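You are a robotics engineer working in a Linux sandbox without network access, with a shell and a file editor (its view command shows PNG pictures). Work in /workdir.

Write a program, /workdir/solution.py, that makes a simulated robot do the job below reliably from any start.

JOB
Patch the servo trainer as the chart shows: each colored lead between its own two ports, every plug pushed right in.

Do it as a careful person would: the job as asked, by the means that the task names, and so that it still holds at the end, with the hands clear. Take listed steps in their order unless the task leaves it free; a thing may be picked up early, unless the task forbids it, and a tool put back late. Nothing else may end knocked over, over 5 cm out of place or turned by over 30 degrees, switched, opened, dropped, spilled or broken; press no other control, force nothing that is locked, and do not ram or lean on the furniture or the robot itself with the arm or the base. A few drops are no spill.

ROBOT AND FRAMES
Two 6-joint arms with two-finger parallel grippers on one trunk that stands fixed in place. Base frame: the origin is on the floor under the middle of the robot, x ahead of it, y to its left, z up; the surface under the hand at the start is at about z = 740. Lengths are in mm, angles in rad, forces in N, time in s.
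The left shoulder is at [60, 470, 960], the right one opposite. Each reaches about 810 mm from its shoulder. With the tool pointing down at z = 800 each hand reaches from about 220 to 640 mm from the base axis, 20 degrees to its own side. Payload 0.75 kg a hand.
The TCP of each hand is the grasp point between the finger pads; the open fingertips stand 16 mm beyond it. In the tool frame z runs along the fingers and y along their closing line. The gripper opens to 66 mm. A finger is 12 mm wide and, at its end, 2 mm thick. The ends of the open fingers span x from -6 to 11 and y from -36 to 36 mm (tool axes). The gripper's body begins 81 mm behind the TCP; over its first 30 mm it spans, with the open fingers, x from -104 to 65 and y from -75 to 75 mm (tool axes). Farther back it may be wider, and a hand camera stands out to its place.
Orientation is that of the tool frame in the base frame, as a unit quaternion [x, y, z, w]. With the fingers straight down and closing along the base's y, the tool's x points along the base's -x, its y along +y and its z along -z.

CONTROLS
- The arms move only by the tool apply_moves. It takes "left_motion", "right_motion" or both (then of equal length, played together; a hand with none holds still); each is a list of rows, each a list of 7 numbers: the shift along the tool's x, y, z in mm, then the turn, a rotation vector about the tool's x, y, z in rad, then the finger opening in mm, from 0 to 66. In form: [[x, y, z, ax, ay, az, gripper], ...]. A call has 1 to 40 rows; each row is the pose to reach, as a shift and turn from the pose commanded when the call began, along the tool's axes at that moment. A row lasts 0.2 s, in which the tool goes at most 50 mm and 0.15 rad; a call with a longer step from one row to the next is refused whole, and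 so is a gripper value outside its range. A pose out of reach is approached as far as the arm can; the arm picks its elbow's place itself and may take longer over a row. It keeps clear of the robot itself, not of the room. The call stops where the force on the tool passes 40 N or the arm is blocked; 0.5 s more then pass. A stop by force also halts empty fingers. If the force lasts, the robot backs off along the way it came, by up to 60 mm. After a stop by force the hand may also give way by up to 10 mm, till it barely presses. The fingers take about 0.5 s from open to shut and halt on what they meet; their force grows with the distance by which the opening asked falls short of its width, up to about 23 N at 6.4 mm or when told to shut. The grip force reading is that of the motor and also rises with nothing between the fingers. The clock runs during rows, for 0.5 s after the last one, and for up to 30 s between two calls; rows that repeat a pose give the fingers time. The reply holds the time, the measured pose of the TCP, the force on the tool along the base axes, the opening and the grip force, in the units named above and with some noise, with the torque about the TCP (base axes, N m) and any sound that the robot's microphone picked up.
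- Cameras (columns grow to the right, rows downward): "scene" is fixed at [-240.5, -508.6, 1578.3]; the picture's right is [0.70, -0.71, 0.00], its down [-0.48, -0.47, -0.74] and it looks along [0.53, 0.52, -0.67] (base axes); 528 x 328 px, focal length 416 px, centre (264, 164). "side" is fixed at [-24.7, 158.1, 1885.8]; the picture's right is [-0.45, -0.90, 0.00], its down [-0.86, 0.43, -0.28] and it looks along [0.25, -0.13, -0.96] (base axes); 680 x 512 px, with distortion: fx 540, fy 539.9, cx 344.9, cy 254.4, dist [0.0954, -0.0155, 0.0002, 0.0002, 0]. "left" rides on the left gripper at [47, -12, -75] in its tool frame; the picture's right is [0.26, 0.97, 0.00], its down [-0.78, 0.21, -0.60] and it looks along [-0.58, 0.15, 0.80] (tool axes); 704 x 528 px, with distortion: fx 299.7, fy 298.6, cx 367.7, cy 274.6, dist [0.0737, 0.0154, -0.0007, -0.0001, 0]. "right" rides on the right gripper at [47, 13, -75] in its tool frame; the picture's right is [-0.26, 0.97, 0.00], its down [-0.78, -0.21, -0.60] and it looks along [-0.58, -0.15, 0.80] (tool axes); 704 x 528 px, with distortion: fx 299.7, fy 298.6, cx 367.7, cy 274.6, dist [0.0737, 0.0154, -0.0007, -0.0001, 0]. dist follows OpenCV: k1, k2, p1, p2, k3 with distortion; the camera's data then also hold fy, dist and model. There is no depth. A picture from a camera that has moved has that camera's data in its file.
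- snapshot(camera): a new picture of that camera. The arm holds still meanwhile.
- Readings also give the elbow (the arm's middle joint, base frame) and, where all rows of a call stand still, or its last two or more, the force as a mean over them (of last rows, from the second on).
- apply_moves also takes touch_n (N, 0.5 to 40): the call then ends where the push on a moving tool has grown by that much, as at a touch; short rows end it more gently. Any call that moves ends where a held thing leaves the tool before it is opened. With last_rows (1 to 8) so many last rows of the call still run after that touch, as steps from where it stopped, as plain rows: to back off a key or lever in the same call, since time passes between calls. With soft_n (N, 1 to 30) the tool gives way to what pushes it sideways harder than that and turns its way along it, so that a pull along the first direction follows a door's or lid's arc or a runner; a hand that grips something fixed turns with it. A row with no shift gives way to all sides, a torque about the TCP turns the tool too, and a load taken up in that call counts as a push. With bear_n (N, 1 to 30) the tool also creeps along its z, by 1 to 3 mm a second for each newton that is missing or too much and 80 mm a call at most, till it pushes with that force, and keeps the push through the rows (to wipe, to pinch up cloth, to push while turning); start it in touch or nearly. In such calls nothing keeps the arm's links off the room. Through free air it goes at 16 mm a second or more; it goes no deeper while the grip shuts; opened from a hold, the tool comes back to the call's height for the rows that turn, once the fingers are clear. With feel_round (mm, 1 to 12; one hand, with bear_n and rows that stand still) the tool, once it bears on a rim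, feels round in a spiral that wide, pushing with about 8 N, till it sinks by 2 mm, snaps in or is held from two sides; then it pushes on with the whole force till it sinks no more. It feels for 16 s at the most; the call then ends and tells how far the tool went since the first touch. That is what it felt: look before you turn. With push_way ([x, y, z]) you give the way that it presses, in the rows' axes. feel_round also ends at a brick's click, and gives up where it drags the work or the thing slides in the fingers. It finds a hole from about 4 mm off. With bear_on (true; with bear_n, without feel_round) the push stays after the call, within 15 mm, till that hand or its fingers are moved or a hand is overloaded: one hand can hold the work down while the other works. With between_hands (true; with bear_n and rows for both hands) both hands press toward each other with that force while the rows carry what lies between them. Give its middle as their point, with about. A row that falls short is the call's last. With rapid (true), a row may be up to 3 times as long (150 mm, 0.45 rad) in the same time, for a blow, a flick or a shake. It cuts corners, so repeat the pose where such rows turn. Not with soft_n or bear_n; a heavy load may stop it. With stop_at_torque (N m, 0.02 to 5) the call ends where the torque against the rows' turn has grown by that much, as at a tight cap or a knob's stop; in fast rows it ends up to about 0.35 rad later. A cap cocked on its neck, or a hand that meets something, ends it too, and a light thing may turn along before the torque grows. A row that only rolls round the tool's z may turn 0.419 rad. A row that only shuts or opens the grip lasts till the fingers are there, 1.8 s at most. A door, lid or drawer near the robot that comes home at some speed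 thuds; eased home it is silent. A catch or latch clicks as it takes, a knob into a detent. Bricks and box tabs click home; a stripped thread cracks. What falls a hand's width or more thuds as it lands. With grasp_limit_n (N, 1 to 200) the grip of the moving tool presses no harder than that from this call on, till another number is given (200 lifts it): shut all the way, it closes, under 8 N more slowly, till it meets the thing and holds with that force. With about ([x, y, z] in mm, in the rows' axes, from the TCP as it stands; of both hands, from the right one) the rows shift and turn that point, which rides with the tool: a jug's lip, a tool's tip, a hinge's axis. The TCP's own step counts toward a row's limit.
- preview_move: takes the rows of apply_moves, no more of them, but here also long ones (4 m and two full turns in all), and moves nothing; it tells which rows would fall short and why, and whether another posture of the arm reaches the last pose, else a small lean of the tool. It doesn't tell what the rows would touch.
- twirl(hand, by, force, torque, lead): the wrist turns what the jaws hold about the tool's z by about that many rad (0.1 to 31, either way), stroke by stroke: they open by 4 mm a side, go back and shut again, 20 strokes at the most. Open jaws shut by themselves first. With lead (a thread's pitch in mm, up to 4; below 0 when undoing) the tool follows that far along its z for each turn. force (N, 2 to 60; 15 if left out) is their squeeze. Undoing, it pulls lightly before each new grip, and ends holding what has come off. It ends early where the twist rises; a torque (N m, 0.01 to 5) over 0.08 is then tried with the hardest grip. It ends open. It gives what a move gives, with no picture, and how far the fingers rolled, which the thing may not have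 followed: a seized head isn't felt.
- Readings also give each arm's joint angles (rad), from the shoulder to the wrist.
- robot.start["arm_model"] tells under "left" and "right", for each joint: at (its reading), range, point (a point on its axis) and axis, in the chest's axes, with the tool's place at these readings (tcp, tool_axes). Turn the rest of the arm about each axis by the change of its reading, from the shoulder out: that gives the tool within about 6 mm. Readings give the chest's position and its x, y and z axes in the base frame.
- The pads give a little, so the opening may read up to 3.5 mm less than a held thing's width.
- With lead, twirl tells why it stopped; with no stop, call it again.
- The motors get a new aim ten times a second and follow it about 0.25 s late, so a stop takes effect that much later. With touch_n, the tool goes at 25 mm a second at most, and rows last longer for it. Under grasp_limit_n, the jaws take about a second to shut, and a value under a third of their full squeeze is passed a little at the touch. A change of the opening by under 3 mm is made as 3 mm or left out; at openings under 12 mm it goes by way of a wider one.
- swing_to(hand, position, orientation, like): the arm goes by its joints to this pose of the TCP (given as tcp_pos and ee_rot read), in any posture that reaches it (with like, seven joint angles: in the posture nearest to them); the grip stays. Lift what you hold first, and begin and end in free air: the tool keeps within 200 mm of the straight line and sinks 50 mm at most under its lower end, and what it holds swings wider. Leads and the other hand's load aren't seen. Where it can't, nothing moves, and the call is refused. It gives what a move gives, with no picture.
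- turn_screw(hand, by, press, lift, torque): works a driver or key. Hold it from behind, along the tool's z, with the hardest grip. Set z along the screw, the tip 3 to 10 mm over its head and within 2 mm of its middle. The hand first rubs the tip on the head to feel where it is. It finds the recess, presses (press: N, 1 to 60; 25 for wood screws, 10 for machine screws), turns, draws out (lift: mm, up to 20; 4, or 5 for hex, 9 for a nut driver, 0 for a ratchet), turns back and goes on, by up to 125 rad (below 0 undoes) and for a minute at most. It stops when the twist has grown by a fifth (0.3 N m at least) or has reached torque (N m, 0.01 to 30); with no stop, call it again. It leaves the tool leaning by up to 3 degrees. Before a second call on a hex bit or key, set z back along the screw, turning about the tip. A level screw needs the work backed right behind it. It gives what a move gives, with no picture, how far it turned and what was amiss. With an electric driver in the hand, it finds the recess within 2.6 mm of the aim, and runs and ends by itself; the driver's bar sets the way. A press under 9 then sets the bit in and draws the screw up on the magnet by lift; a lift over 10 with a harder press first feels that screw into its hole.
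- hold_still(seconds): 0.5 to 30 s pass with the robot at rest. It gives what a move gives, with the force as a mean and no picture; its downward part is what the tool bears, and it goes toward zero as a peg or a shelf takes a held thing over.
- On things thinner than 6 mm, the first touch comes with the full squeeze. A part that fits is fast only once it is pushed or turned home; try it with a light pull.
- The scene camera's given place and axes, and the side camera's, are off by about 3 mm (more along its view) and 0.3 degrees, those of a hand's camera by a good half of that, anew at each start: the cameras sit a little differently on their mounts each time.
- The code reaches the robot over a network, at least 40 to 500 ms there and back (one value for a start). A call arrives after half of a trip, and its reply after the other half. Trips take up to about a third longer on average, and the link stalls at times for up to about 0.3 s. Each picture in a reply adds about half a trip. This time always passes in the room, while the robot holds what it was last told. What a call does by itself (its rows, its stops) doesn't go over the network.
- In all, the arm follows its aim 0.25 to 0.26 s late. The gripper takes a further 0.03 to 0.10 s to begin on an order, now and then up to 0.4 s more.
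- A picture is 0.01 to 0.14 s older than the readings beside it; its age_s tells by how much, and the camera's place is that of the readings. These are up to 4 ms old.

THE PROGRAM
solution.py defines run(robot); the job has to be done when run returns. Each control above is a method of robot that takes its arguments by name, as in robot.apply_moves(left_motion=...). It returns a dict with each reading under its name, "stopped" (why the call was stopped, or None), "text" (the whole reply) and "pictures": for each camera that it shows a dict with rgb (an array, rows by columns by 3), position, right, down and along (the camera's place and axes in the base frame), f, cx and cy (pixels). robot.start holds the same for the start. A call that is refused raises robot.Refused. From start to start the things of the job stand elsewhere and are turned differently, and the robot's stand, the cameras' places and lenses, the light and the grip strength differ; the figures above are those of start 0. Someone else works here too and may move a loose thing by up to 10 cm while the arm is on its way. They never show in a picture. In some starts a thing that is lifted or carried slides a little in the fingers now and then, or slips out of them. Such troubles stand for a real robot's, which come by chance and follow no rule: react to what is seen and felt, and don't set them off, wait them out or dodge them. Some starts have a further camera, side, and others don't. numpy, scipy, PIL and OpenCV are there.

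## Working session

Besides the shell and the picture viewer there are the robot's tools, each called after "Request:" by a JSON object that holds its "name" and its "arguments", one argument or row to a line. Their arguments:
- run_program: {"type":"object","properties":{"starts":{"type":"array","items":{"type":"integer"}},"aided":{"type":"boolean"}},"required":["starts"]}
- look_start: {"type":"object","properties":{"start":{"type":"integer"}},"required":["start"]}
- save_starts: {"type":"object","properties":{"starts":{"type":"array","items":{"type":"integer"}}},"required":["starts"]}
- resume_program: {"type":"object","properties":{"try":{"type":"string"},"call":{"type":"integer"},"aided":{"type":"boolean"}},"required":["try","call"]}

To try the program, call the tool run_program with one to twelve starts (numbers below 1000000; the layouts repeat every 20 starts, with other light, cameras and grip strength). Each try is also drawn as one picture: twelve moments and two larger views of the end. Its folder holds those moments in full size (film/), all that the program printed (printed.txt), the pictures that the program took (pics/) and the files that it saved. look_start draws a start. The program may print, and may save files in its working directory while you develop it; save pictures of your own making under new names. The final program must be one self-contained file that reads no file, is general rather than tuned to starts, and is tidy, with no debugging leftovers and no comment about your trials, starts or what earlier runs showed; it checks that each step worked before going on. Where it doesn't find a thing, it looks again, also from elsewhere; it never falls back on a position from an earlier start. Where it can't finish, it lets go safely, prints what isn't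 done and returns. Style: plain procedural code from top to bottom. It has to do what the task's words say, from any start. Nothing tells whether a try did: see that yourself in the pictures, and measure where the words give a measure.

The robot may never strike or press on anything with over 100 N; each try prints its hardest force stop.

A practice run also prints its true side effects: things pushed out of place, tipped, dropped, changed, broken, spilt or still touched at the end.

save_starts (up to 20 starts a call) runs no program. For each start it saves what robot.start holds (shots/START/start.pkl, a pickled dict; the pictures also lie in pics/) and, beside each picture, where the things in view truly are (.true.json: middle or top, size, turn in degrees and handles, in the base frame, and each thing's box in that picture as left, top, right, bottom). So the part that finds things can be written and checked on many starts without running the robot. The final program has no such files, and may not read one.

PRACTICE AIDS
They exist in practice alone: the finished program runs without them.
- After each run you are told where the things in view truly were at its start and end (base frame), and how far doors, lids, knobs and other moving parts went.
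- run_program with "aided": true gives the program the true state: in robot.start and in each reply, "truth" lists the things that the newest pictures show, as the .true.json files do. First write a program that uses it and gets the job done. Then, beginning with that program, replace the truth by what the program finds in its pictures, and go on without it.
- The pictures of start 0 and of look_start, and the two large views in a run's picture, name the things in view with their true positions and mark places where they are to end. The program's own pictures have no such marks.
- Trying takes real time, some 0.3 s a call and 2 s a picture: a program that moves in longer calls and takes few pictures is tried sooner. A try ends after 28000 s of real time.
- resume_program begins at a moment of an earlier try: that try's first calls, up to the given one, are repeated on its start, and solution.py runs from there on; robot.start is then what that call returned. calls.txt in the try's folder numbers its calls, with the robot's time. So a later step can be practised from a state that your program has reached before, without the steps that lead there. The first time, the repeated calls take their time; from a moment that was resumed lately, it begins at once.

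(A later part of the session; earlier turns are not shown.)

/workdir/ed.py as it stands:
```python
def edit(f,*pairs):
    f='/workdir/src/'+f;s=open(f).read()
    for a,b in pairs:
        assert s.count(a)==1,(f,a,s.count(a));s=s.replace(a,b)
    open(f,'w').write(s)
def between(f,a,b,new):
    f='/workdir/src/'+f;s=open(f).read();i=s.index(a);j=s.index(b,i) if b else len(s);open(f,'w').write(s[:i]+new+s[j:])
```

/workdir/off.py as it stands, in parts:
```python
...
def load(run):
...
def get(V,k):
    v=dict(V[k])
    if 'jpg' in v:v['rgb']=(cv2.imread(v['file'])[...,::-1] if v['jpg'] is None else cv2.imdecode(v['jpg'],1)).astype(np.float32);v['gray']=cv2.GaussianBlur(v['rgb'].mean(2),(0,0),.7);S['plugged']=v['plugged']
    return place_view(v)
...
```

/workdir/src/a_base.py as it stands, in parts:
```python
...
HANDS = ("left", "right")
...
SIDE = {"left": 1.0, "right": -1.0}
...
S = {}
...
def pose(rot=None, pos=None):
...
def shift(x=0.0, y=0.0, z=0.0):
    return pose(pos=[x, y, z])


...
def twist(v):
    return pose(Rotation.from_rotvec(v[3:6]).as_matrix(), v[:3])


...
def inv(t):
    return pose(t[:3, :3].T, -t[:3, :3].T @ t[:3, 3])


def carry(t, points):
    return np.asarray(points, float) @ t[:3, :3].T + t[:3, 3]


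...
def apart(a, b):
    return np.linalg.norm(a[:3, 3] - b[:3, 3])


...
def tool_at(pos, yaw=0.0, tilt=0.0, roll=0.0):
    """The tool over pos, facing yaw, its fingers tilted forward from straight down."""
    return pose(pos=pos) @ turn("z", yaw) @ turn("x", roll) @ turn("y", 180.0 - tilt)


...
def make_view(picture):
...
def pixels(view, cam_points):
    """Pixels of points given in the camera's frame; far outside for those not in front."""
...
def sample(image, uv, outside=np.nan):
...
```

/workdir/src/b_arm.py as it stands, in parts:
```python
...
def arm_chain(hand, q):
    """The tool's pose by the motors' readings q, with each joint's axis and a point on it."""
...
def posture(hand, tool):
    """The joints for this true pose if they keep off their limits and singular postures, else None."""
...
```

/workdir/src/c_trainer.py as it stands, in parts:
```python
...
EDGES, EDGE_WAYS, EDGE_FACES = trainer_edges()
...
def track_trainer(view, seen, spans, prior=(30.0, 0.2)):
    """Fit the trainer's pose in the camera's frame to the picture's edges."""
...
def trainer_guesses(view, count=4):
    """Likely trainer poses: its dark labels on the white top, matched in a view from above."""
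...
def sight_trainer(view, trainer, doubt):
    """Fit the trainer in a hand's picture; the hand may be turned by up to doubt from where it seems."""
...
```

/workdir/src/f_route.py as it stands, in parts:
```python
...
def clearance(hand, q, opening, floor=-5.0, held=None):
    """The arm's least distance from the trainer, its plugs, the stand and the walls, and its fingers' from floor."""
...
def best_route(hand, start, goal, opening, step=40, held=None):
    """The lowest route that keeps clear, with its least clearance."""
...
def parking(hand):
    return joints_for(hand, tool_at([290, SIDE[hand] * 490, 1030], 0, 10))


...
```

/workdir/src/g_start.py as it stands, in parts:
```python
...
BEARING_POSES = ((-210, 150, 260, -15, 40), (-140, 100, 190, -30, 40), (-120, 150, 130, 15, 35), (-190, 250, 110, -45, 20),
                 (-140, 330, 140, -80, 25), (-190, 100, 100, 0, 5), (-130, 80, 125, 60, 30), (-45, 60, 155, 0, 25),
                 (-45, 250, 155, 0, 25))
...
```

View /workdir/v/a.png

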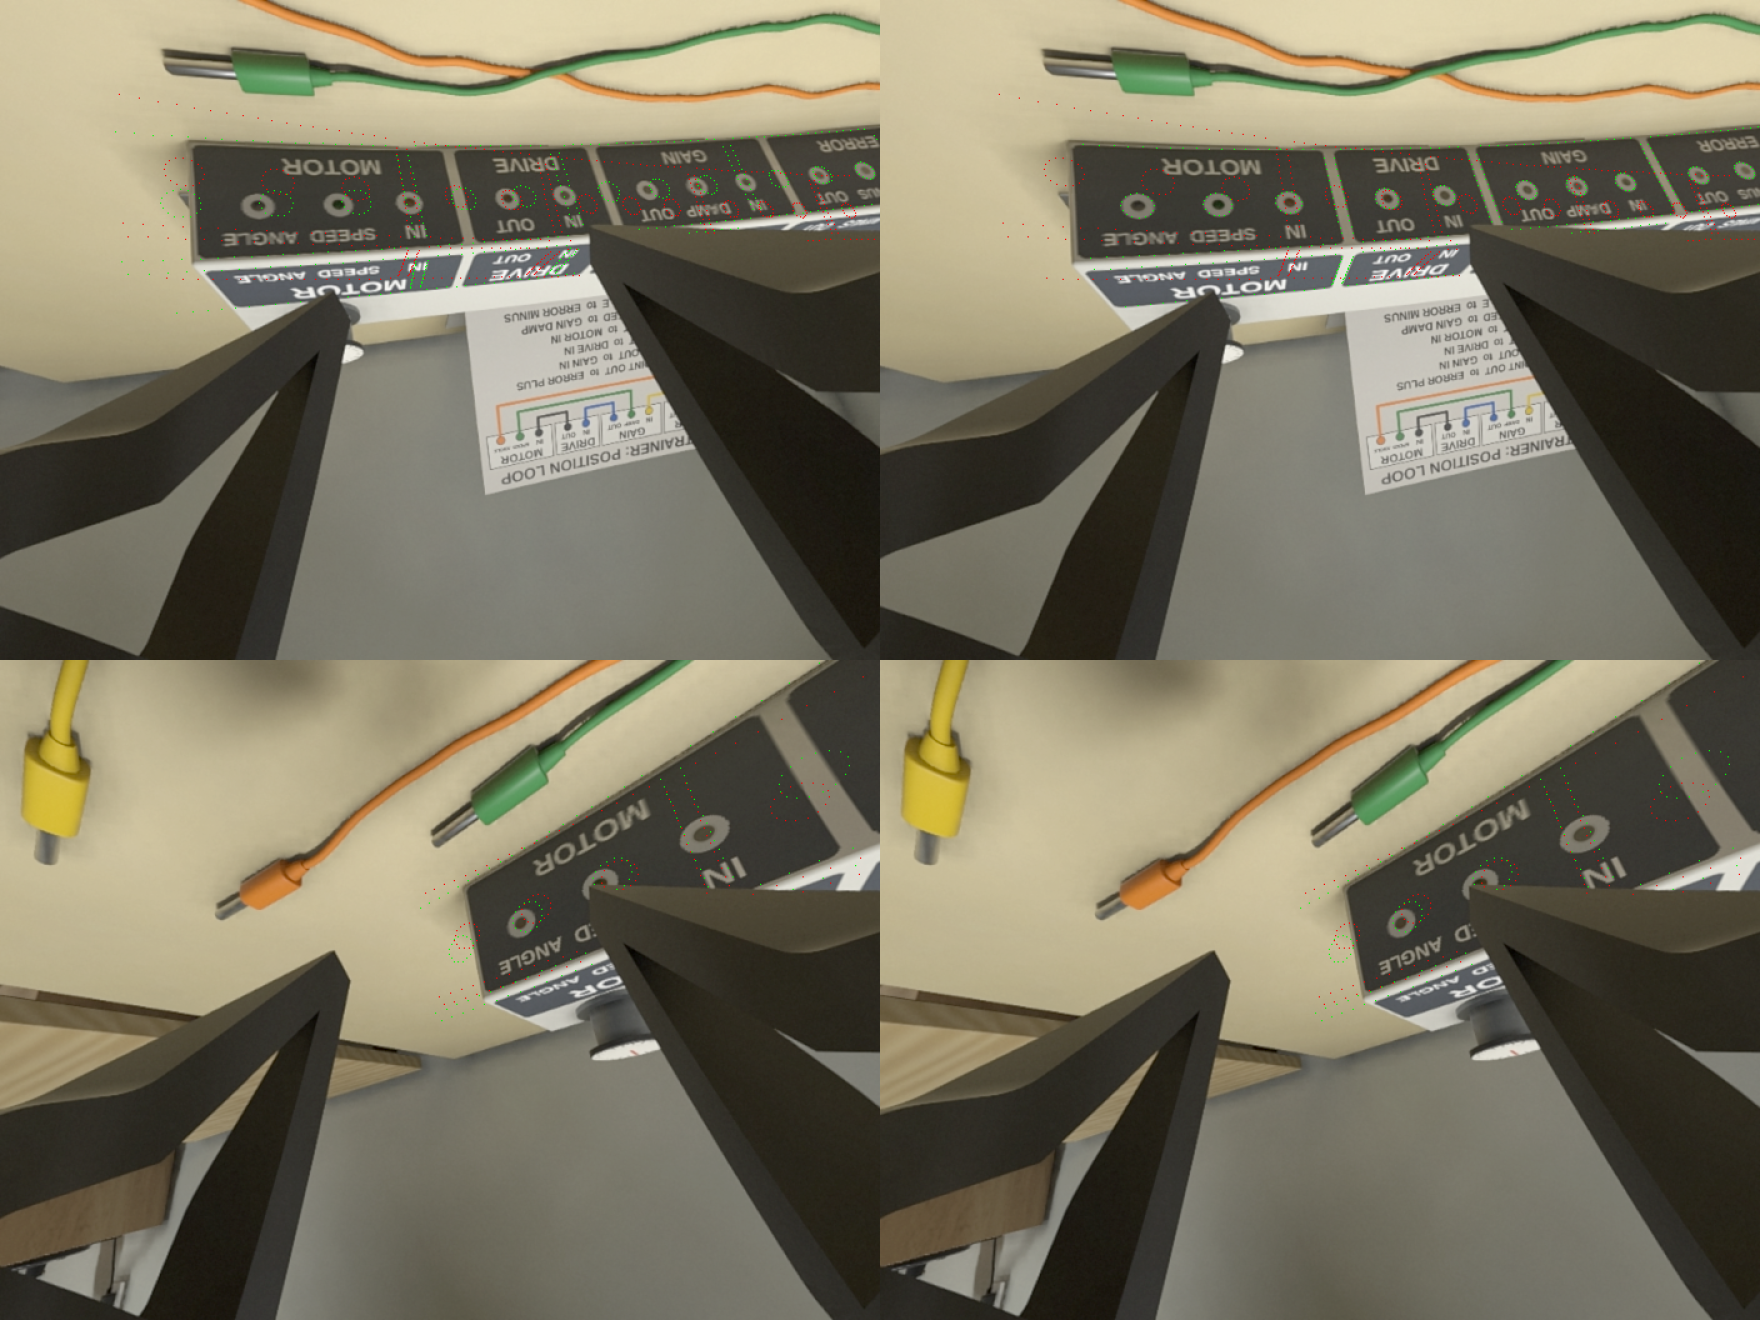

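```bash
cd /workdir; cat > t55.py <<'EOF'
exec(open('off.py').read())
LOG,V=load('020_start66')
for tx in (470,520):
  S['trainer']=shift(tx,60,740);S['plugged']={}
  for hand in HANDS:
    S[hand]['errors']=np.zeros(12);print(S[hand]['hand']);q0=parking(hand)
    for x,y,z,yaw,tilt in BEARING_POSES[:2]+((-190, 150, 250, -15, 35),(-180, 120, 250, -15, 35),(-170, 100, 240, -15, 35),(-190, 60, 250, -15, 40)):
        q=posture(hand,tool_at([tx+x,SIDE[hand]*y,740+z],SIDE[hand]*yaw,tilt))
        if q is None: print('none');continue
        path,least=best_route(hand,q0,q,66)
        print(tx,hand,x,y,round(clearance(hand,q,66,40)),round(least),[arm_chain(hand,p)[2][2].round() for p in (q0,min(path,key=lambda p:clearance(hand,p,66,20)),q)])
EOF
python3 t55.py; grep -h -E "(left|right) \(array" runs/020*/log.txt runs/017*/log.txt | sed 's/.*\] \[//' | cut -c1-100
```

```text
199.81000975927105
470 left -210 150 50 -21 [array([ -42.,  460., 1248.]), array([  -5.,  541., 1250.]), array([  65.,  452., 1265.])]
470 left -140 100 50 3 [array([ -42.,  460., 1248.]), array([  -7.,  517., 1254.]), array([ 104.,  385., 1250.])]
470 left -190 150 50 -9 [array([ -42.,  460., 1248.]), array([ -13.,  529., 1251.]), array([  71.,  441., 1264.])]
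470 left -180 120 50 -2 [array([ -42.,  460., 1248.]), array([ -12.,  522., 1253.]), array([  81.,  413., 1259.])]
470 left -170 100 50 3 [array([ -42.,  460., 1248.]), array([  -3.,  517., 1256.]), array([  90.,  391., 1254.])]
470 left -190 60 50 -1 [array([ -42.,  460., 1248.]), array([  -1.,  521., 1255.]), array([  86.,  366., 1246.])]
199.81213676851567
470 right -210 150 50 -21 [array([ -42., -459., 1248.]), array([  -5., -541., 1250.]), array([  65., -452., 1265.])]
470 right -140 100 50 3 [array([ -42., -459., 1248.]), array([  -7., -517., 1254.]), array([ 104., -385., 1250.])]
470 right -190 150 50 -8 [array([ -42., -459., 1248.]), array([ -13., -528., 1251.]), array([  71., -441., 1264.])]
470 right -180 120 50 -1 [array([ -42., -459., 1248.]), array([ -12., -521., 1253.]), array([  81., -413., 1260.])]
470 right -170 100 50 4 [array([ -42., -459., 1248.]), array([  -3., -516., 1256.]), array([  90., -390., 1254.])]
470 right -190 60 50 -1 [array([ -42., -459., 1248.]), array([  -1., -521., 1255.]), array([  86., -366., 1246.])]
199.81000975927105
520 left -210 150 50 -4 [array([ -42.,  460., 1248.]), array([  -3.,  524., 1254.]), array([  74.,  439., 1264.])]
520 left -140 100 50 15 [array([ -42.,  460., 1248.]), array([ -10.,  505., 1255.]), array([ 125.,  374., 1243.])]
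520 left -190 150 50 6 [array([ -42.,  460., 1248.]), array([  -7.,  514., 1255.]), array([  85.,  425., 1261.])]
520 left -180 120 50 11 [array([ -42.,  460., 1248.]), array([  -8.,  509., 1255.]), array([  97.,  399., 1255.])]
520 left -170 100 50 15 [array([ -42.,  460., 1248.]), array([   1.,  505., 1258.]), array([ 108.,  379., 1248.])]
520 left -190 60 50 9 [array([ -42.,  460., 1248.]), array([  -4.,  511., 1256.]), array([ 103.,  358., 1241.])]
199.81213676851567
520 right -210 150 50 -4 [array([ -42., -459., 1248.]), array([  -3., -524., 1254.]), array([  74., -438., 1264.])]
520 right -140 100 50 15 [array([ -42., -459., 1248.]), array([ -10., -505., 1256.]), array([ 126., -374., 1243.])]
520 right -190 150 50 7 [array([ -42., -459., 1248.]), array([  -7., -513., 1255.]), array([  85., -425., 1261.])]
520 right -180 120 50 11 [array([ -42., -459., 1248.]), array([  -8., -509., 1256.]), array([  97., -399., 1255.])]
520 right -170 100 50 15 [array([ -42., -459., 1248.]), array([   1., -505., 1258.]), array([ 108., -378., 1248.])]
520 right -190 60 50 9 [array([ -42., -459., 1248.]), array([  -4., -511., 1256.]), array([ 103., -358., 1241.])]
 0.  -0.6  0.2  2.9 -1.3  0.6 -0.2 -0.9  1.5 -0.  -0.3 -0.6]
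-0.4 -0.   0.4 -0.8  0.3 -1.8  0.2 -1.  -1.7  0.2 -0.1 -1.8]
 0.   0.   0.3 -2.1  0.3 -0.4 -0.5  0.5 -0.3 -0.4 -0.1  0.4]
-0.2 -0.3 -0.4  2.2 -1.5  0.8  1.6  0.9  1.5 -0.  -0.   0.8]
 0.   0.2  0.1 -4.5 -1.  -0.5 -0.3 -0.1 -0.1 -0.3 -0.2  0.5]
 1.1 -0.1 -0.5 -1.9 -1.8  0.8  1.6  2.   2.9  0.3  0.1  0.8]
 0.  -0.3 -0.2  2.1  0.6 -0.8  2.5 -0.9  0.7 -0.2  0.   0.8]
 1.1 -0.1 -0.3 -3.  -0.4 -0.3  1.4  0.5  0.9  0.1  0.1 -0.3]
 0.  -0.2 -0.   3.1 -2.1 -0.1  2.5  0.7  0.7 -0.1  0.   0.1]
-0.9 -0.2  0.1  2.2 -2.4  0.1  0.7 -0.2  0.4 -0.1 -0.2  0.1]
 0.  -0.3  0.4 -0.5  2.5 -0.6  1.9  0.3  0.3 -0.   0.2  0.6]
 0.6 -0.4  0.4  1.3 -1.8 -0.1  1.3 -0.5 -0.1  0.1 -0.3 -0.1]
 0.   0.1 -0.2 -2.   1.5 -0.7  2.3 -0.6  0.6 -0.3 -0.1  0.7]
 0.8 -0.1 -0.3 -1.4 -0.1  0.6  1.1  0.6  0.6  0.3  0.1  0.6]
 0.  -0.5  0.1  3.4  2.3 -0.4  2.8 -0.4  0.1 -0.2  0.2  0.4]
-0.2 -0.3  0.1  2.3 -1.6 -1.3  1.  -0.4 -0.3 -0.1  0.2 -1.3]
 0.  -0.5  0.3  1.5 -1.4 -0.2  3.   0.7  1.1 -0.1 -0.   0.2]
 0.  -0.5  0.4  1.5 -1.4 -0.1  2.8  0.7  0.8 -0.1 -0.   0.1]
 0.  -0.2 -0.3  3.1 -2.6  0.5  0.8  0.4  0.9 -0.1  0.  -0.5]
-1.2 -0.2  0.4 -0.2  0.7 -0.   0.4 -0.3 -1.   0.1 -0.2 -0. ]
 0.  -0.4 -0.2  1.2  0.1 -0.9  0.8  1.8  0.9 -0.   0.1  0.9]
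 1.3  0.2 -0.1 -3.7 -0.6  1.8  0.2  0.8 -0.2  0.5 -0.1  1.8]
 0.  -0.1 -0.1  2.7 -1.8  0.   1.8  1.8  0.6 -0.5 -0.3 -0. ]
-2.1  0.1 -0.2  4.2  0.8 -0.2  0.3 -0.1 -0.6 -0.  -0.3 -0.2]
 0.  -0.1  0.2 -2.1  0.4 -0.3  2.6 -0.5  0.5 -0.5 -0.2  0.3]
-0.1 -0.4 -0.2  2.1 -1.5  0.9  2.1  0.8  1.4 -0.  -0.1  0.9]
 0.  -0.3  0.2  3.  -0.4  1.8  2.5 -0.4 -0.1 -0.  -0.2 -1.8]
-0.  -0.  -0.1 -0.3  0.4 -0.4  0.5 -0.2 -0.2 -0.  -0.3 -0.4]
 0.  -0.2  0.1  2.9 -2.2 -0.1  1.4  2.1  0.5 -0.  -0.1  0.1]
-0.8 -0.2  0.1  2.4 -2.3  0.2  0.2  0.3  0.1 -0.  -0.2  0.2]
 0.  -0.4  0.4 -0.4  2.5 -0.6 -0.8 -0.5  0.7  0.1 -0.   0.6]
 0.5 -0.5  0.6  1.2 -2.  -0.1  0.4 -1.1 -0.1  0.4 -0.  -0.1]
```

```bash
cd /workdir; cat > e9.py <<'EOF'
from ed import edit, between
between('c_trainer.py','''    pivot = inv(S[view["hand"]]["mount"])[:3, 3]''','''    return max(fits, key=lambda fit: fit["hits"])''','''    fits = []
    for pivot in carry(inv(S[view["hand"]]["mount"]), [(0, 0, 0), (0, 0, -S[view["hand"]]["hand"])]):
        points = carry(expected, EDGES[visible][::2]) - pivot
        moved = points @ Rotation.from_rotvec(turns).as_matrix().transpose(0, 2, 1) + pivot
        rise = (sample(slopes, pixels(view, moved), 0.0) * normals[visible][::2]).sum(-1)
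        score = np.clip(rise, -0.04, 0.04).sum(1)
        for _ in range(8):
            best = turns[score.argmax()]
            score[np.abs(turns - best).max(1) < 0.02] = -np.inf
            seen = pose(pos=pivot) @ twist(np.r_[0, 0, 0, best]) @ pose(pos=-pivot) @ expected
            fits.append(track_trainer(view, seen, (8, 6, 6, 4, 3, 2, 2), (12.0, 0.05)))
''')
EOF
python3 e9.py; cat > t56.py <<'EOF'
exec(open('off.py').read())
import os
for d in sorted(glob.glob('runs/020*'))[int(sys.argv[1])::2]:
    LOG,V=load(d[5:]);T=S['trainer'].copy()
    if '73' in d:
        T=shift(519.1,105.8,741.2)
        for v,f in zip(V,sorted(f for f in glob.glob(d+'/pics/*.png') if '000_' not in f and 'scene' not in f)): v['file']=f
    out=[d[-2:]]
    for cam in ('scene','side'):
        if os.path.exists(f'{d}/pics/000_{cam}.png'):
            p=json.load(open(f'{d}/pics/000_{cam}.json'));p['rgb']=cv2.imread(f'{d}/pics/000_{cam}.png')[...,::-1];v=make_view(p)
            fs=[(track_trainer(v, inv(v["pose"]) @ g, (3, 2, 2), (5.0, 0.005)),g) for g in trainer_guesses(v)]
            out+=[cam,[(f['hits'],round(apart(g,T))) for f,g in fs]]
    for hand in HANDS:
        S[hand]['errors']=np.zeros(12);S[hand]['mount']=S[hand]['nominal mount']
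        ks=[k for k in range(len(V)) if V[k]['hand']==hand][:2]
        out+=[hand,[(f['hits'],round(float(f['share']),2)) for f in [sight_trainer(get(V,k),T,0.15) for k in ks]],[round(apart(g,T)) for g in trainer_guesses(get(V,ks[0]))][:2]]
    print(*out,flush=True)
EOF
(python3 t56.py 0 & python3 t56.py 1; wait)
```

```text
60 scene [(670, 13), (98, 71), (91, 167), (86, 266)] side [(583, 11), (496, 152), (120, 29), (98, 287)] left [(420, 0.88), (145, 0.76)] [120, 51] right [(409, 0.84), (127, 0.82)] [13, 150]
61 scene [(461, 151), (549, 5), (349, 269), (114, 73)] side [(253, 8), (170, 154), (180, 166), (52, 117)] left [(442, 0.98), (253, 0.91)] [11, 166] right [(567, 0.94), (115, 0.77)] [81, 23]
62 scene [(266, 12), (203, 169), (94, 33), (30, 322)] side [(259, 6), (172, 155), (196, 162), (62, 271)] left [(447, 0.97), (251, 0.94)] [80, 185] right [(532, 0.91), (112, 0.74)] [299, 159]
65 scene [(266, 7), (206, 154), (95, 275), (68, 169)] side [(541, 19), (359, 18), (63, 56), (478, 143)] left [(436, 0.75), (120, 0.64)] [11, 151] right [(146, 0.74), (244, 0.77)] [79, 219]
67 scene [(266, 8), (205, 165), (178, 155), (71, 330)] side [(317, 163), (351, 6), (125, 271), (71, 54)] left [(435, 0.96), (235, 0.88)] [185, 28] right [(128, 0.94), (211, 0.81)] [430, 328]
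66 scene [(266, 8), (208, 151), (120, 285), (66, 271)] side [(376, 10), (144, 86), (334, 151), (118, 267)] left [(507, 0.94), (210, 0.99)] [9, 125] right [(497, 0.87), (202, 0.87)] [21, 131]
72 scene [(596, 6), (92, 68), (450, 159), (370, 160)] side [(501, 6), (418, 165), (376, 154), (339, 268)] left [(502, 0.89), (136, 0.67)] [58, 250] right [(485, 0.92), (137, 0.71)] [15, 128]
69 scene [(265, 9), (179, 153), (193, 169), (63, 63)] side [(510, 3), (441, 162), (342, 157), (233, 274)] left [(421, 0.86), (145, 0.75)] [11, 156] right [(506, 0.9), (131, 0.66)] [14, 105]
74 scene [(266, 12), (202, 157), (178, 160), (70, 159)] side [(537, 4), (397, 119), (366, 163), (260, 324)] left [(496, 0.87), (202, 0.94)] [69, 140] right [(506, 0.95), (194, 0.86)] [19, 140]
73 scene [(599, 3), (203, 61), (191, 85), (419, 155)] side [(256, 9), (161, 42), (192, 168), (149, 281)] left [(451, 0.93), (191, 0.77)] [12, 150] right [(419, 0.9), (70, 0.64)] [84, 114]
76 scene [(449, 18), (396, 142), (67, 220), (47, 266)] side [(266, 3), (193, 157), (181, 161), (48, 54)] left [(494, 0.93), (208, 0.95)] [9, 129] right [(543, 0.95), (132, 0.68)] [68, 107]
75 scene [(165, 192), (144, 72), (141, 69), (151, 92)] side [(260, 6), (169, 156), (132, 269), (67, 267)] left [(467, 0.87), (121, 0.66)] [159, 3] right [(453, 0.86), (149, 0.74)] [103, 21]
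```

```bash
cd /workdir; ls; wc -l src/*.py; cat mk.sh; cat src/a_base.py src/b_arm.py
```

```text
__pycache__
c0.txt
c4.pkl
c7.txt
cal0.pkl
cal1.py
cal12.pkl
cal2.py
cal7.pkl
e1.py
e2.py
e3.py
e4.py
e5.py
e6.py
e7.py
e8.py
e9.py
ed.py
fit0.py
fit1.pkl
fit1.py
kin.py
lay.py
layouts.pkl
lib0.py
mk.sh
off.py
old
pics
pol1.pkl
pol2.pkl
runs
sh.py
shots
solution.py
src
start0
t1.py
t10.py
t11.py
t12.py
t13.py
t14.py
t15.py
t16.py
t17.py
t18.py
t19.py
t2.py
t20.py
t21.py
t22.py
t23.py
t24.py
t25.py
t26.py
t27.py
t3.py
t30.py
t31.py
t32.py
t33.py
t34.py
t35.py
t36.py
t37.py
t38.py
t39.py
t4.py
t40.py
t41.py
t42.py
t43.py
t44.py
t45.py
t46.py
t47.py
t48.py
t49.py
t5.py
t50.py
t51.py
t52.py
t53.py
t54.py
t55.py
t56.py
t6.py
t7.py
t8.py
t9.py
trainers.pkl
v
x.py
zs.py
  152 src/a_base.py
  228 src/b_arm.py
  159 src/c_trainer.py
   59 src/d_hand.py
   59 src/dev.py
  254 src/e_plug.py
  138 src/f_route.py
   62 src/g_start.py
   56 src/h_chart.py
  322 src/i_plan.py
  313 src/j_act.py
  106 src/k_main.py
 1908 total
#!/bin/bash
cd /workdir; cat src/[a-k]_*.py src/dev.py $1 > solution.py; python3 -m py_compile solution.py && wc -l solution.py
"""Patch the servo trainer as its chart shows.

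Lengths are in mm, angles in rad unless a name says degrees. A pose is a 4 x 4 matrix.
The trainer's frame has its origin on the table under the middle of the row of ports,
x into the ports and z up. A plug's frame has its origin in the middle of its body and
x along its pin.
"""
import itertools

import cv2
import numpy as np
from scipy import ndimage
from scipy.optimize import least_squares
from scipy.sparse.csgraph import dijkstra
from scipy.spatial.transform import Rotation

HANDS = ("left", "right")
OTHER = {"left": "right", "right": "left"}
SIDE = {"left": 1.0, "right": -1.0}
JOINTS = [0, 1, 3, 4, 5, 6]
TABLE_Z = 740.0

PORT_Y = 297.5 - np.cumsum([0, 70, 45, 45, 70, 45, 45, 70, 45, 70, 45, 45])
MODULES = ((0, 0), (1, 3), (4, 6), (7, 8), (9, 11))
PORT_Z = 47.0
RING_R = 8.6
PANEL_HALF = 31.05
PANEL_Z = (4.2, 80.7)
LABEL_X = (4.95, 54.5)
BOX_SIZE = (100.0, 331.0, 85.2)

S = {}


# ---------------------------------------------------------------- geometry

def pose(rot=None, pos=None):
    out = np.eye(4)
    if rot is not None:
        out[:3, :3] = rot
    if pos is not None:
        out[:3, 3] = pos
    return out


def shift(x=0.0, y=0.0, z=0.0):
    return pose(pos=[x, y, z])


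def turn(axis, degrees):
    return pose(Rotation.from_euler(axis, degrees, degrees=True).as_matrix())


def twist(v):
    return pose(Rotation.from_rotvec(v[3:6]).as_matrix(), v[:3])


def untwist(t):
    return np.r_[t[:3, 3], Rotation.from_matrix(t[:3, :3]).as_rotvec()]


def inv(t):
    return pose(t[:3, :3].T, -t[:3, :3].T @ t[:3, 3])


def carry(t, points):
    return np.asarray(points, float) @ t[:3, :3].T + t[:3, 3]


def blend(a, b, u):
    rot = Rotation.from_matrix(a[:3, :3].T @ b[:3, :3]).as_rotvec()
    return pose(a[:3, :3] @ Rotation.from_rotvec(u * rot).as_matrix(), a[:3, 3] + u * (b[:3, 3] - a[:3, 3]))


def apart(a, b):
    return np.linalg.norm(a[:3, 3] - b[:3, 3])


def heading(t):
    return np.degrees(np.arctan2(t[1, 0], t[0, 0]))


def levelled(t):
    return pose(pos=t[:3, 3]) @ turn("z", heading(t))


def wrap(degrees):
    return (degrees + 180.0) % 360.0 - 180.0


def tool_at(pos, yaw=0.0, tilt=0.0, roll=0.0):
    """The tool over pos, facing yaw, its fingers tilted forward from straight down."""
    return pose(pos=pos) @ turn("z", yaw) @ turn("x", roll) @ turn("y", 180.0 - tilt)


# ---------------------------------------------------------------- cameras

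def make_view(picture):
    axes = np.array([picture["right"], picture["down"], picture["along"]], float).T
    rgb = np.asarray(picture["rgb"]).astype(np.float32)
    return {"rgb": rgb, "gray": cv2.GaussianBlur(rgb.mean(2), (0, 0), 0.7),
            "pose": pose(Rotation.from_matrix(axes).as_matrix(), picture["position"]),
            "f": np.array([picture["f"], picture.get("fy", picture["f"])], float),
            "c": np.array([picture["cx"], picture["cy"]], float),
            "dist": np.array(picture.get("dist", np.zeros(5)), float)}


def pixels(view, cam_points):
    """Pixels of points given in the camera's frame; far outside for those not in front."""
    depth = np.maximum(cam_points[..., 2], 1e-3)
    x = np.clip(cam_points[..., 0] / depth, -2.0, 2.0)
    y = np.clip(cam_points[..., 1] / depth, -2.0, 2.0)
    k1, k2, p1, p2, k3 = view["dist"]
    r = x * x + y * y
    gain = np.maximum(1 + r * (k1 + r * (k2 + r * k3)), 0.7)
    u = x * gain + 2 * p1 * x * y + p2 * (r + 2 * x * x)
    v = y * gain + 2 * p2 * x * y + p1 * (r + 2 * y * y)
    return np.stack([u, v], -1) * view["f"] + view["c"]


def project(view, points):
    return pixels(view, carry(inv(view["pose"]), points))


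def cam_rays(view, uv):
    matrix = np.array([[view["f"][0], 0, view["c"][0]], [0, view["f"][1], view["c"][1]], [0, 0, 1]])
    flat = cv2.undistortPoints(np.asarray(uv, float).reshape(-1, 1, 2), matrix, view["dist"]).reshape(-1, 2)
    return np.c_[flat, np.ones(len(flat))]


def sample(image, uv, outside=np.nan):
    uv = np.asarray(uv, np.float32)
    flat = uv.reshape(-1, 2)
    count = len(flat)
    flat = np.pad(flat, ((0, 1024 - count % 1024), (0, 0))).reshape(-1, 1024, 2)
    got = cv2.remap(image, flat, None, cv2.INTER_LINEAR, borderValue=(outside,) * 4)
    return got.reshape((-1,) + image.shape[2:])[:count].reshape(uv.shape[:-1] + image.shape[2:])


def edge_search(image, uv, normals, span):
    """The steepest rise of image along each normal: offset, steepness, level and validity."""
    steps = np.arange(-span - 0.5, span + 0.6, 0.5)
    profile = sample(image, uv[:, None] + steps[None, :, None] * normals[:, None])
    ok = np.isfinite(profile).all(1)
    profile = np.nan_to_num(profile)
    slope = profile[:, 2:] - profile[:, :-2]
    rows = np.arange(len(uv))
    best = np.clip(slope.argmax(1), 1, slope.shape[1] - 2)
    before, peak, after = slope[rows, best - 1], slope[rows, best], slope[rows, best + 1]
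    offset = steps[1:-1][best] + 0.25 * (before - after) / np.minimum(before - 2 * peak + after, -1e-6)
    return offset, peak, profile[rows, best + 1], ok & (peak >= before) & (peak >= after)


# ---------------------------------------------------------------- the arms

STIFFNESS = np.array([150e3, 200e3, 260e3, 65e3, 190e3, 30e3])


def about_z(angle):
    c, s = np.cos(angle), np.sin(angle)
    return np.array([[c, -s, 0], [s, c, 0], [0, 0, 1]])


def about_y(angle):
    c, s = np.cos(angle), np.sin(angle)
    return np.array([[c, 0, s], [0, 1, 0], [-s, 0, c]])


def set_up_arm(hand, start):
    model = start["arm_model"][hand]
    points = np.array(model["point"], float)[JOINTS]
    at = np.array(model["at"], float)[JOINTS]
    way = np.sign(model["axis"][0][2])
    read = read_pose(hand, start)
    S[hand] = {"shoulder": points[1] + start["chest position"],
               "signs": np.array([way, 1, 1, way, 1, way]),
               "upper": (about_z(way * at[0]) @ about_y(at[1])).T @ (points[2] - points[1]) * [1, 0, 1],
               "fore": np.linalg.norm(points[4] - points[2]),
               "hand": np.linalg.norm(model["tcp"] - points[4]),
               "range": np.array(model["range"], float)[JOINTS],
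               "mount": inv(read) @ make_view(start["pictures"][hand])["pose"],
               "errors": np.zeros(12), "aim": read, "way": np.zeros(6), "grip": 66.0}
    S[hand]["nominal mount"] = S[hand]["mount"]


def read_pose(hand, reply):
    return pose(Rotation.from_quat(reply[hand + "_ee_rot"]).as_matrix(), reply[hand + "_tcp_pos"])


def arm_chain(hand, q):
    """The tool's pose by the motors' readings q, with each joint's axis and a point on it."""
    arm = S[hand]
    a = q * arm["signs"]
    upper = about_z(a[0]) @ about_y(a[1])
    fore = upper @ about_y(a[2]) @ about_z(a[3])
    rot = fore @ about_y(a[4]) @ about_z(a[5])
    elbow = arm["shoulder"] + upper @ arm["upper"]
    wrist = elbow + fore[:, 2] * arm["fore"]
    axes = np.array([[0, 0, 1], upper[:, 1], upper[:, 1], fore[:, 2], fore[:, 1], rot[:, 2]]) * arm["signs"][:, None]
    points = np.array([arm["shoulder"], arm["shoulder"], elbow, wrist, wrist, wrist])
    return pose(rot, wrist + rot[:, 2] * arm["hand"]), axes, points


def motor_pose(hand, q):
    return arm_chain(hand, q)[0]


def motor_joints(hand, tool):
    """The elbow-up posture that gives this pose by the motors' readings, or None."""
    arm = S[hand]
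    reach = tool[:3, 3] - tool[:3, 2] * arm["hand"] - arm["shoulder"]
    upper, span = np.linalg.norm(arm["upper"]), np.linalg.norm(reach)
    bend = (span ** 2 - upper ** 2 - arm["fore"] ** 2) / (2 * upper * arm["fore"])
    if abs(bend) > 1:
        return None
    bend, kink = np.arccos(bend), np.arctan2(arm["upper"][0], arm["upper"][2])
    base = np.arctan2(reach[1], reach[0])
    lean = np.arccos(reach[2] / span) - np.arctan2(arm["fore"] * np.sin(bend), upper + arm["fore"] * np.cos(bend))
    rest = (about_z(base) @ about_y(lean + bend)).T @ tool[:3, :3]
    return arm["signs"] * [base, lean - kink, bend + kink, np.arctan2(rest[1, 2], rest[0, 2]),
                           np.arccos(np.clip(rest[2, 2], -1, 1)), np.arctan2(rest[2, 1], -rest[2, 0])]


def true_pose(hand, q, errors=None):
    errors = S[hand]["errors"] if errors is None else errors
    return motor_pose(hand, q + errors[:6]) @ twist(errors[6:])


def joints_for(hand, tool):
    errors = S[hand]["errors"]
    q = motor_joints(hand, tool @ inv(twist(errors[6:])))
    return None if q is None else q - errors[:6]


def hand_pose(hand):
    return true_pose(hand, S[hand]["q"])


def posture(hand, tool):
    """The joints for this true pose if they keep off their limits and singular postures, else None."""
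    q = joints_for(hand, tool)
    low, high = S[hand]["range"].T
    if q is None or (q < low + 0.08).any() or (q > high - 0.08).any() or q[2] < 0.75 or abs(q[3]) > 2.0 or q[4] < 0.3:
        return None
    return q


def strain(q):
    """How awkward a posture is: stretched, with a straight wrist, or rolled to the limit."""
    return 6 * max(1.25 - q[2], 0) + 8 * max(0.55 - q[4], 0) + 4 * max(abs(q[5]) - 2.7, 0)


def jacobian(hand, q):
    tool, axes, points = arm_chain(hand, q)
    return np.cross(axes, tool[:3, 3] - points).T


def take_readings(reply):
    for hand in HANDS:
        arm = S[hand]
        coarse = np.array(reply[hand + "_joint angles"], float)[JOINTS]
        fine = motor_joints(hand, read_pose(hand, reply))
        arm["q"] = fine if fine is not None and np.abs(fine - coarse).max() < 0.01 else coarse
        arm["force"] = np.array(reply[hand + "_ft_force"], float)
        arm["opening"] = reply[hand + "_opening"]
    S["heard"] = str(reply.get("heard", ""))
    return reply


def drag(hand, q, way):
    """How far each motor's aim has to lead its joint to move it this way against friction and weight."""
    tool, _, points = arm_chain(hand, q)
    shoulder_arm, elbow_arm = np.linalg.norm((0.7 * points[3] + 0.3 * tool[:3, 3] - points[1:3])[:, :2], axis=1)
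    low = -np.array([0.001, 0.018 + 5.4e-5 * shoulder_arm, 0.002 + 4e-5 * elbow_arm, 0.004, 0.004, 0.003])
    high = np.array([0.001, -0.003, 0.003, 0.004, 0.004, 0.003])
    return (high + low) / 2 + way * (high - low) / 2


def swing(hand, q):
    """Go by the joints; this also makes the motors' aim known."""
    arm = S[hand]
    aim = motor_pose(hand, q + drag(hand, q, 0))
    like = np.zeros(7)
    like[JOINTS] = q
    try:
        reply = S["robot"].swing_to(hand=hand, position=aim[:3, 3].tolist(), like=like.tolist(),
                                    orientation=Rotation.from_matrix(aim[:3, :3]).as_quat().tolist())
    except S["robot"].Refused as refusal:
        say("swing refused", refusal)  #D
        return False
    take_readings(reply)
    arm["way"], arm["aim"] = np.zeros(6), motor_pose(hand, arm["q"]) if reply["stopped"] else aim
    S["aim known"] = None if reply["stopped"] else hand
    return not reply["stopped"]


def play(hand, aims, grip):
    """Send the motors' aims, a pose for each row; False if the arm was stopped or fell short."""
    arm = S[hand]
    for first in range(0, len(aims), 40):
        back, part = inv(arm["aim"]), aims[first:first + 40]
        rows = [untwist(back @ aim).tolist() + [float(grip)] for aim in part]
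        try:
            reply = take_readings(S["robot"].apply_moves(**{hand + "_motion": rows}))
        except S["robot"].Refused as refusal:
            say("rows refused", refusal)  #D
            return False
        arm["aim"], arm["grip"] = part[-1], grip
        if reply["stopped"] or "short" in reply["text"]:
            arm["aim"], S["aim known"] = motor_pose(hand, arm["q"]), None
            return False
    return True


def follow(hand, postures, grip=None, rest=1, push=(0, 0, 0), origin=None):
    """Lead the joints through these postures, each motor's aim ahead by its drag and by the push wanted."""
    arm = S[hand]
    if any(q is None for q in postures):
        say("follow: out of reach")  #D
        return False
    if S["aim known"] != hand:
        swing(hand, arm["q"])
    aims, before = [], arm["q"] if origin is None else origin
    for q in postures:
        moving = np.abs(q - before) > 7e-4
        arm["way"], before = np.where(moving, np.sign(q - before), arm["way"]), np.where(moving, q, before)
        aim = motor_pose(hand, q + drag(hand, q, arm["way"]) + jacobian(hand, q).T @ push / STIFFNESS)
        aims += line(aims[-1] if aims else arm["aim"], aim, 48, 0.14)
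    return play(hand, aims + aims[-1:] * rest, arm["grip"] if grip is None else grip)


def line(start, goal, step, angle=0.1):
    change = untwist(inv(start) @ goal)
    count = int(max(np.linalg.norm(change[:3]) / step, np.linalg.norm(change[3:]) / angle)) + 1
    return [blend(start, goal, (k + 1) / count) for k in range(count)]


def go(hand, goal, step=10, **options):
    """Move the tool straight to a true pose nearby."""
    return follow(hand, [joints_for(hand, tool) for tool in line(hand_pose(hand), goal, step)], **options)


def steer(hand, goals, step=8):
    """Move through true poses, each time making up for the miss at the one before; the lead it took, or None."""
    lead = np.zeros(3)
    for goal in goals:
        if not go(hand, pose(pos=lead) @ goal, step):
            return None
        lead = np.clip(lead + 0.7 * (goal[:3, 3] - hand_pose(hand)[:3, 3]), -2.5, 2.5)
    return lead


def relax(hand):
    """Stop pushing: each motor aims at the place where its joint is."""
    S[hand]["way"] = np.zeros(6)
    follow(hand, [S[hand]["q"]])


def set_grip(hand, opening):
    if S["aim known"] != hand:
        swing(hand, S[hand]["q"])
    play(hand, [S[hand]["aim"]] * 4, opening)
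    return S[hand]["opening"]


def look(hand):
    """A picture of the hand's camera, placed where that camera truly is."""
    arm = S[hand]
    view = make_view(S["robot"].snapshot(camera=hand)["pictures"][hand])
    q = motor_joints(hand, view["pose"] @ inv(arm["nominal mount"]))
    if q is not None and np.abs(q - arm["q"]).max() < 0.1:
        arm["q"] = q
    view.update(hand=hand, q=arm["q"], opening=arm["opening"])
    return place_view(view)


def place_view(view):
    view["pose"] = true_pose(view["hand"], view["q"]) @ S[view["hand"]]["mount"]
    view["clear"] = clear_of_fingers(view)
    return view
```

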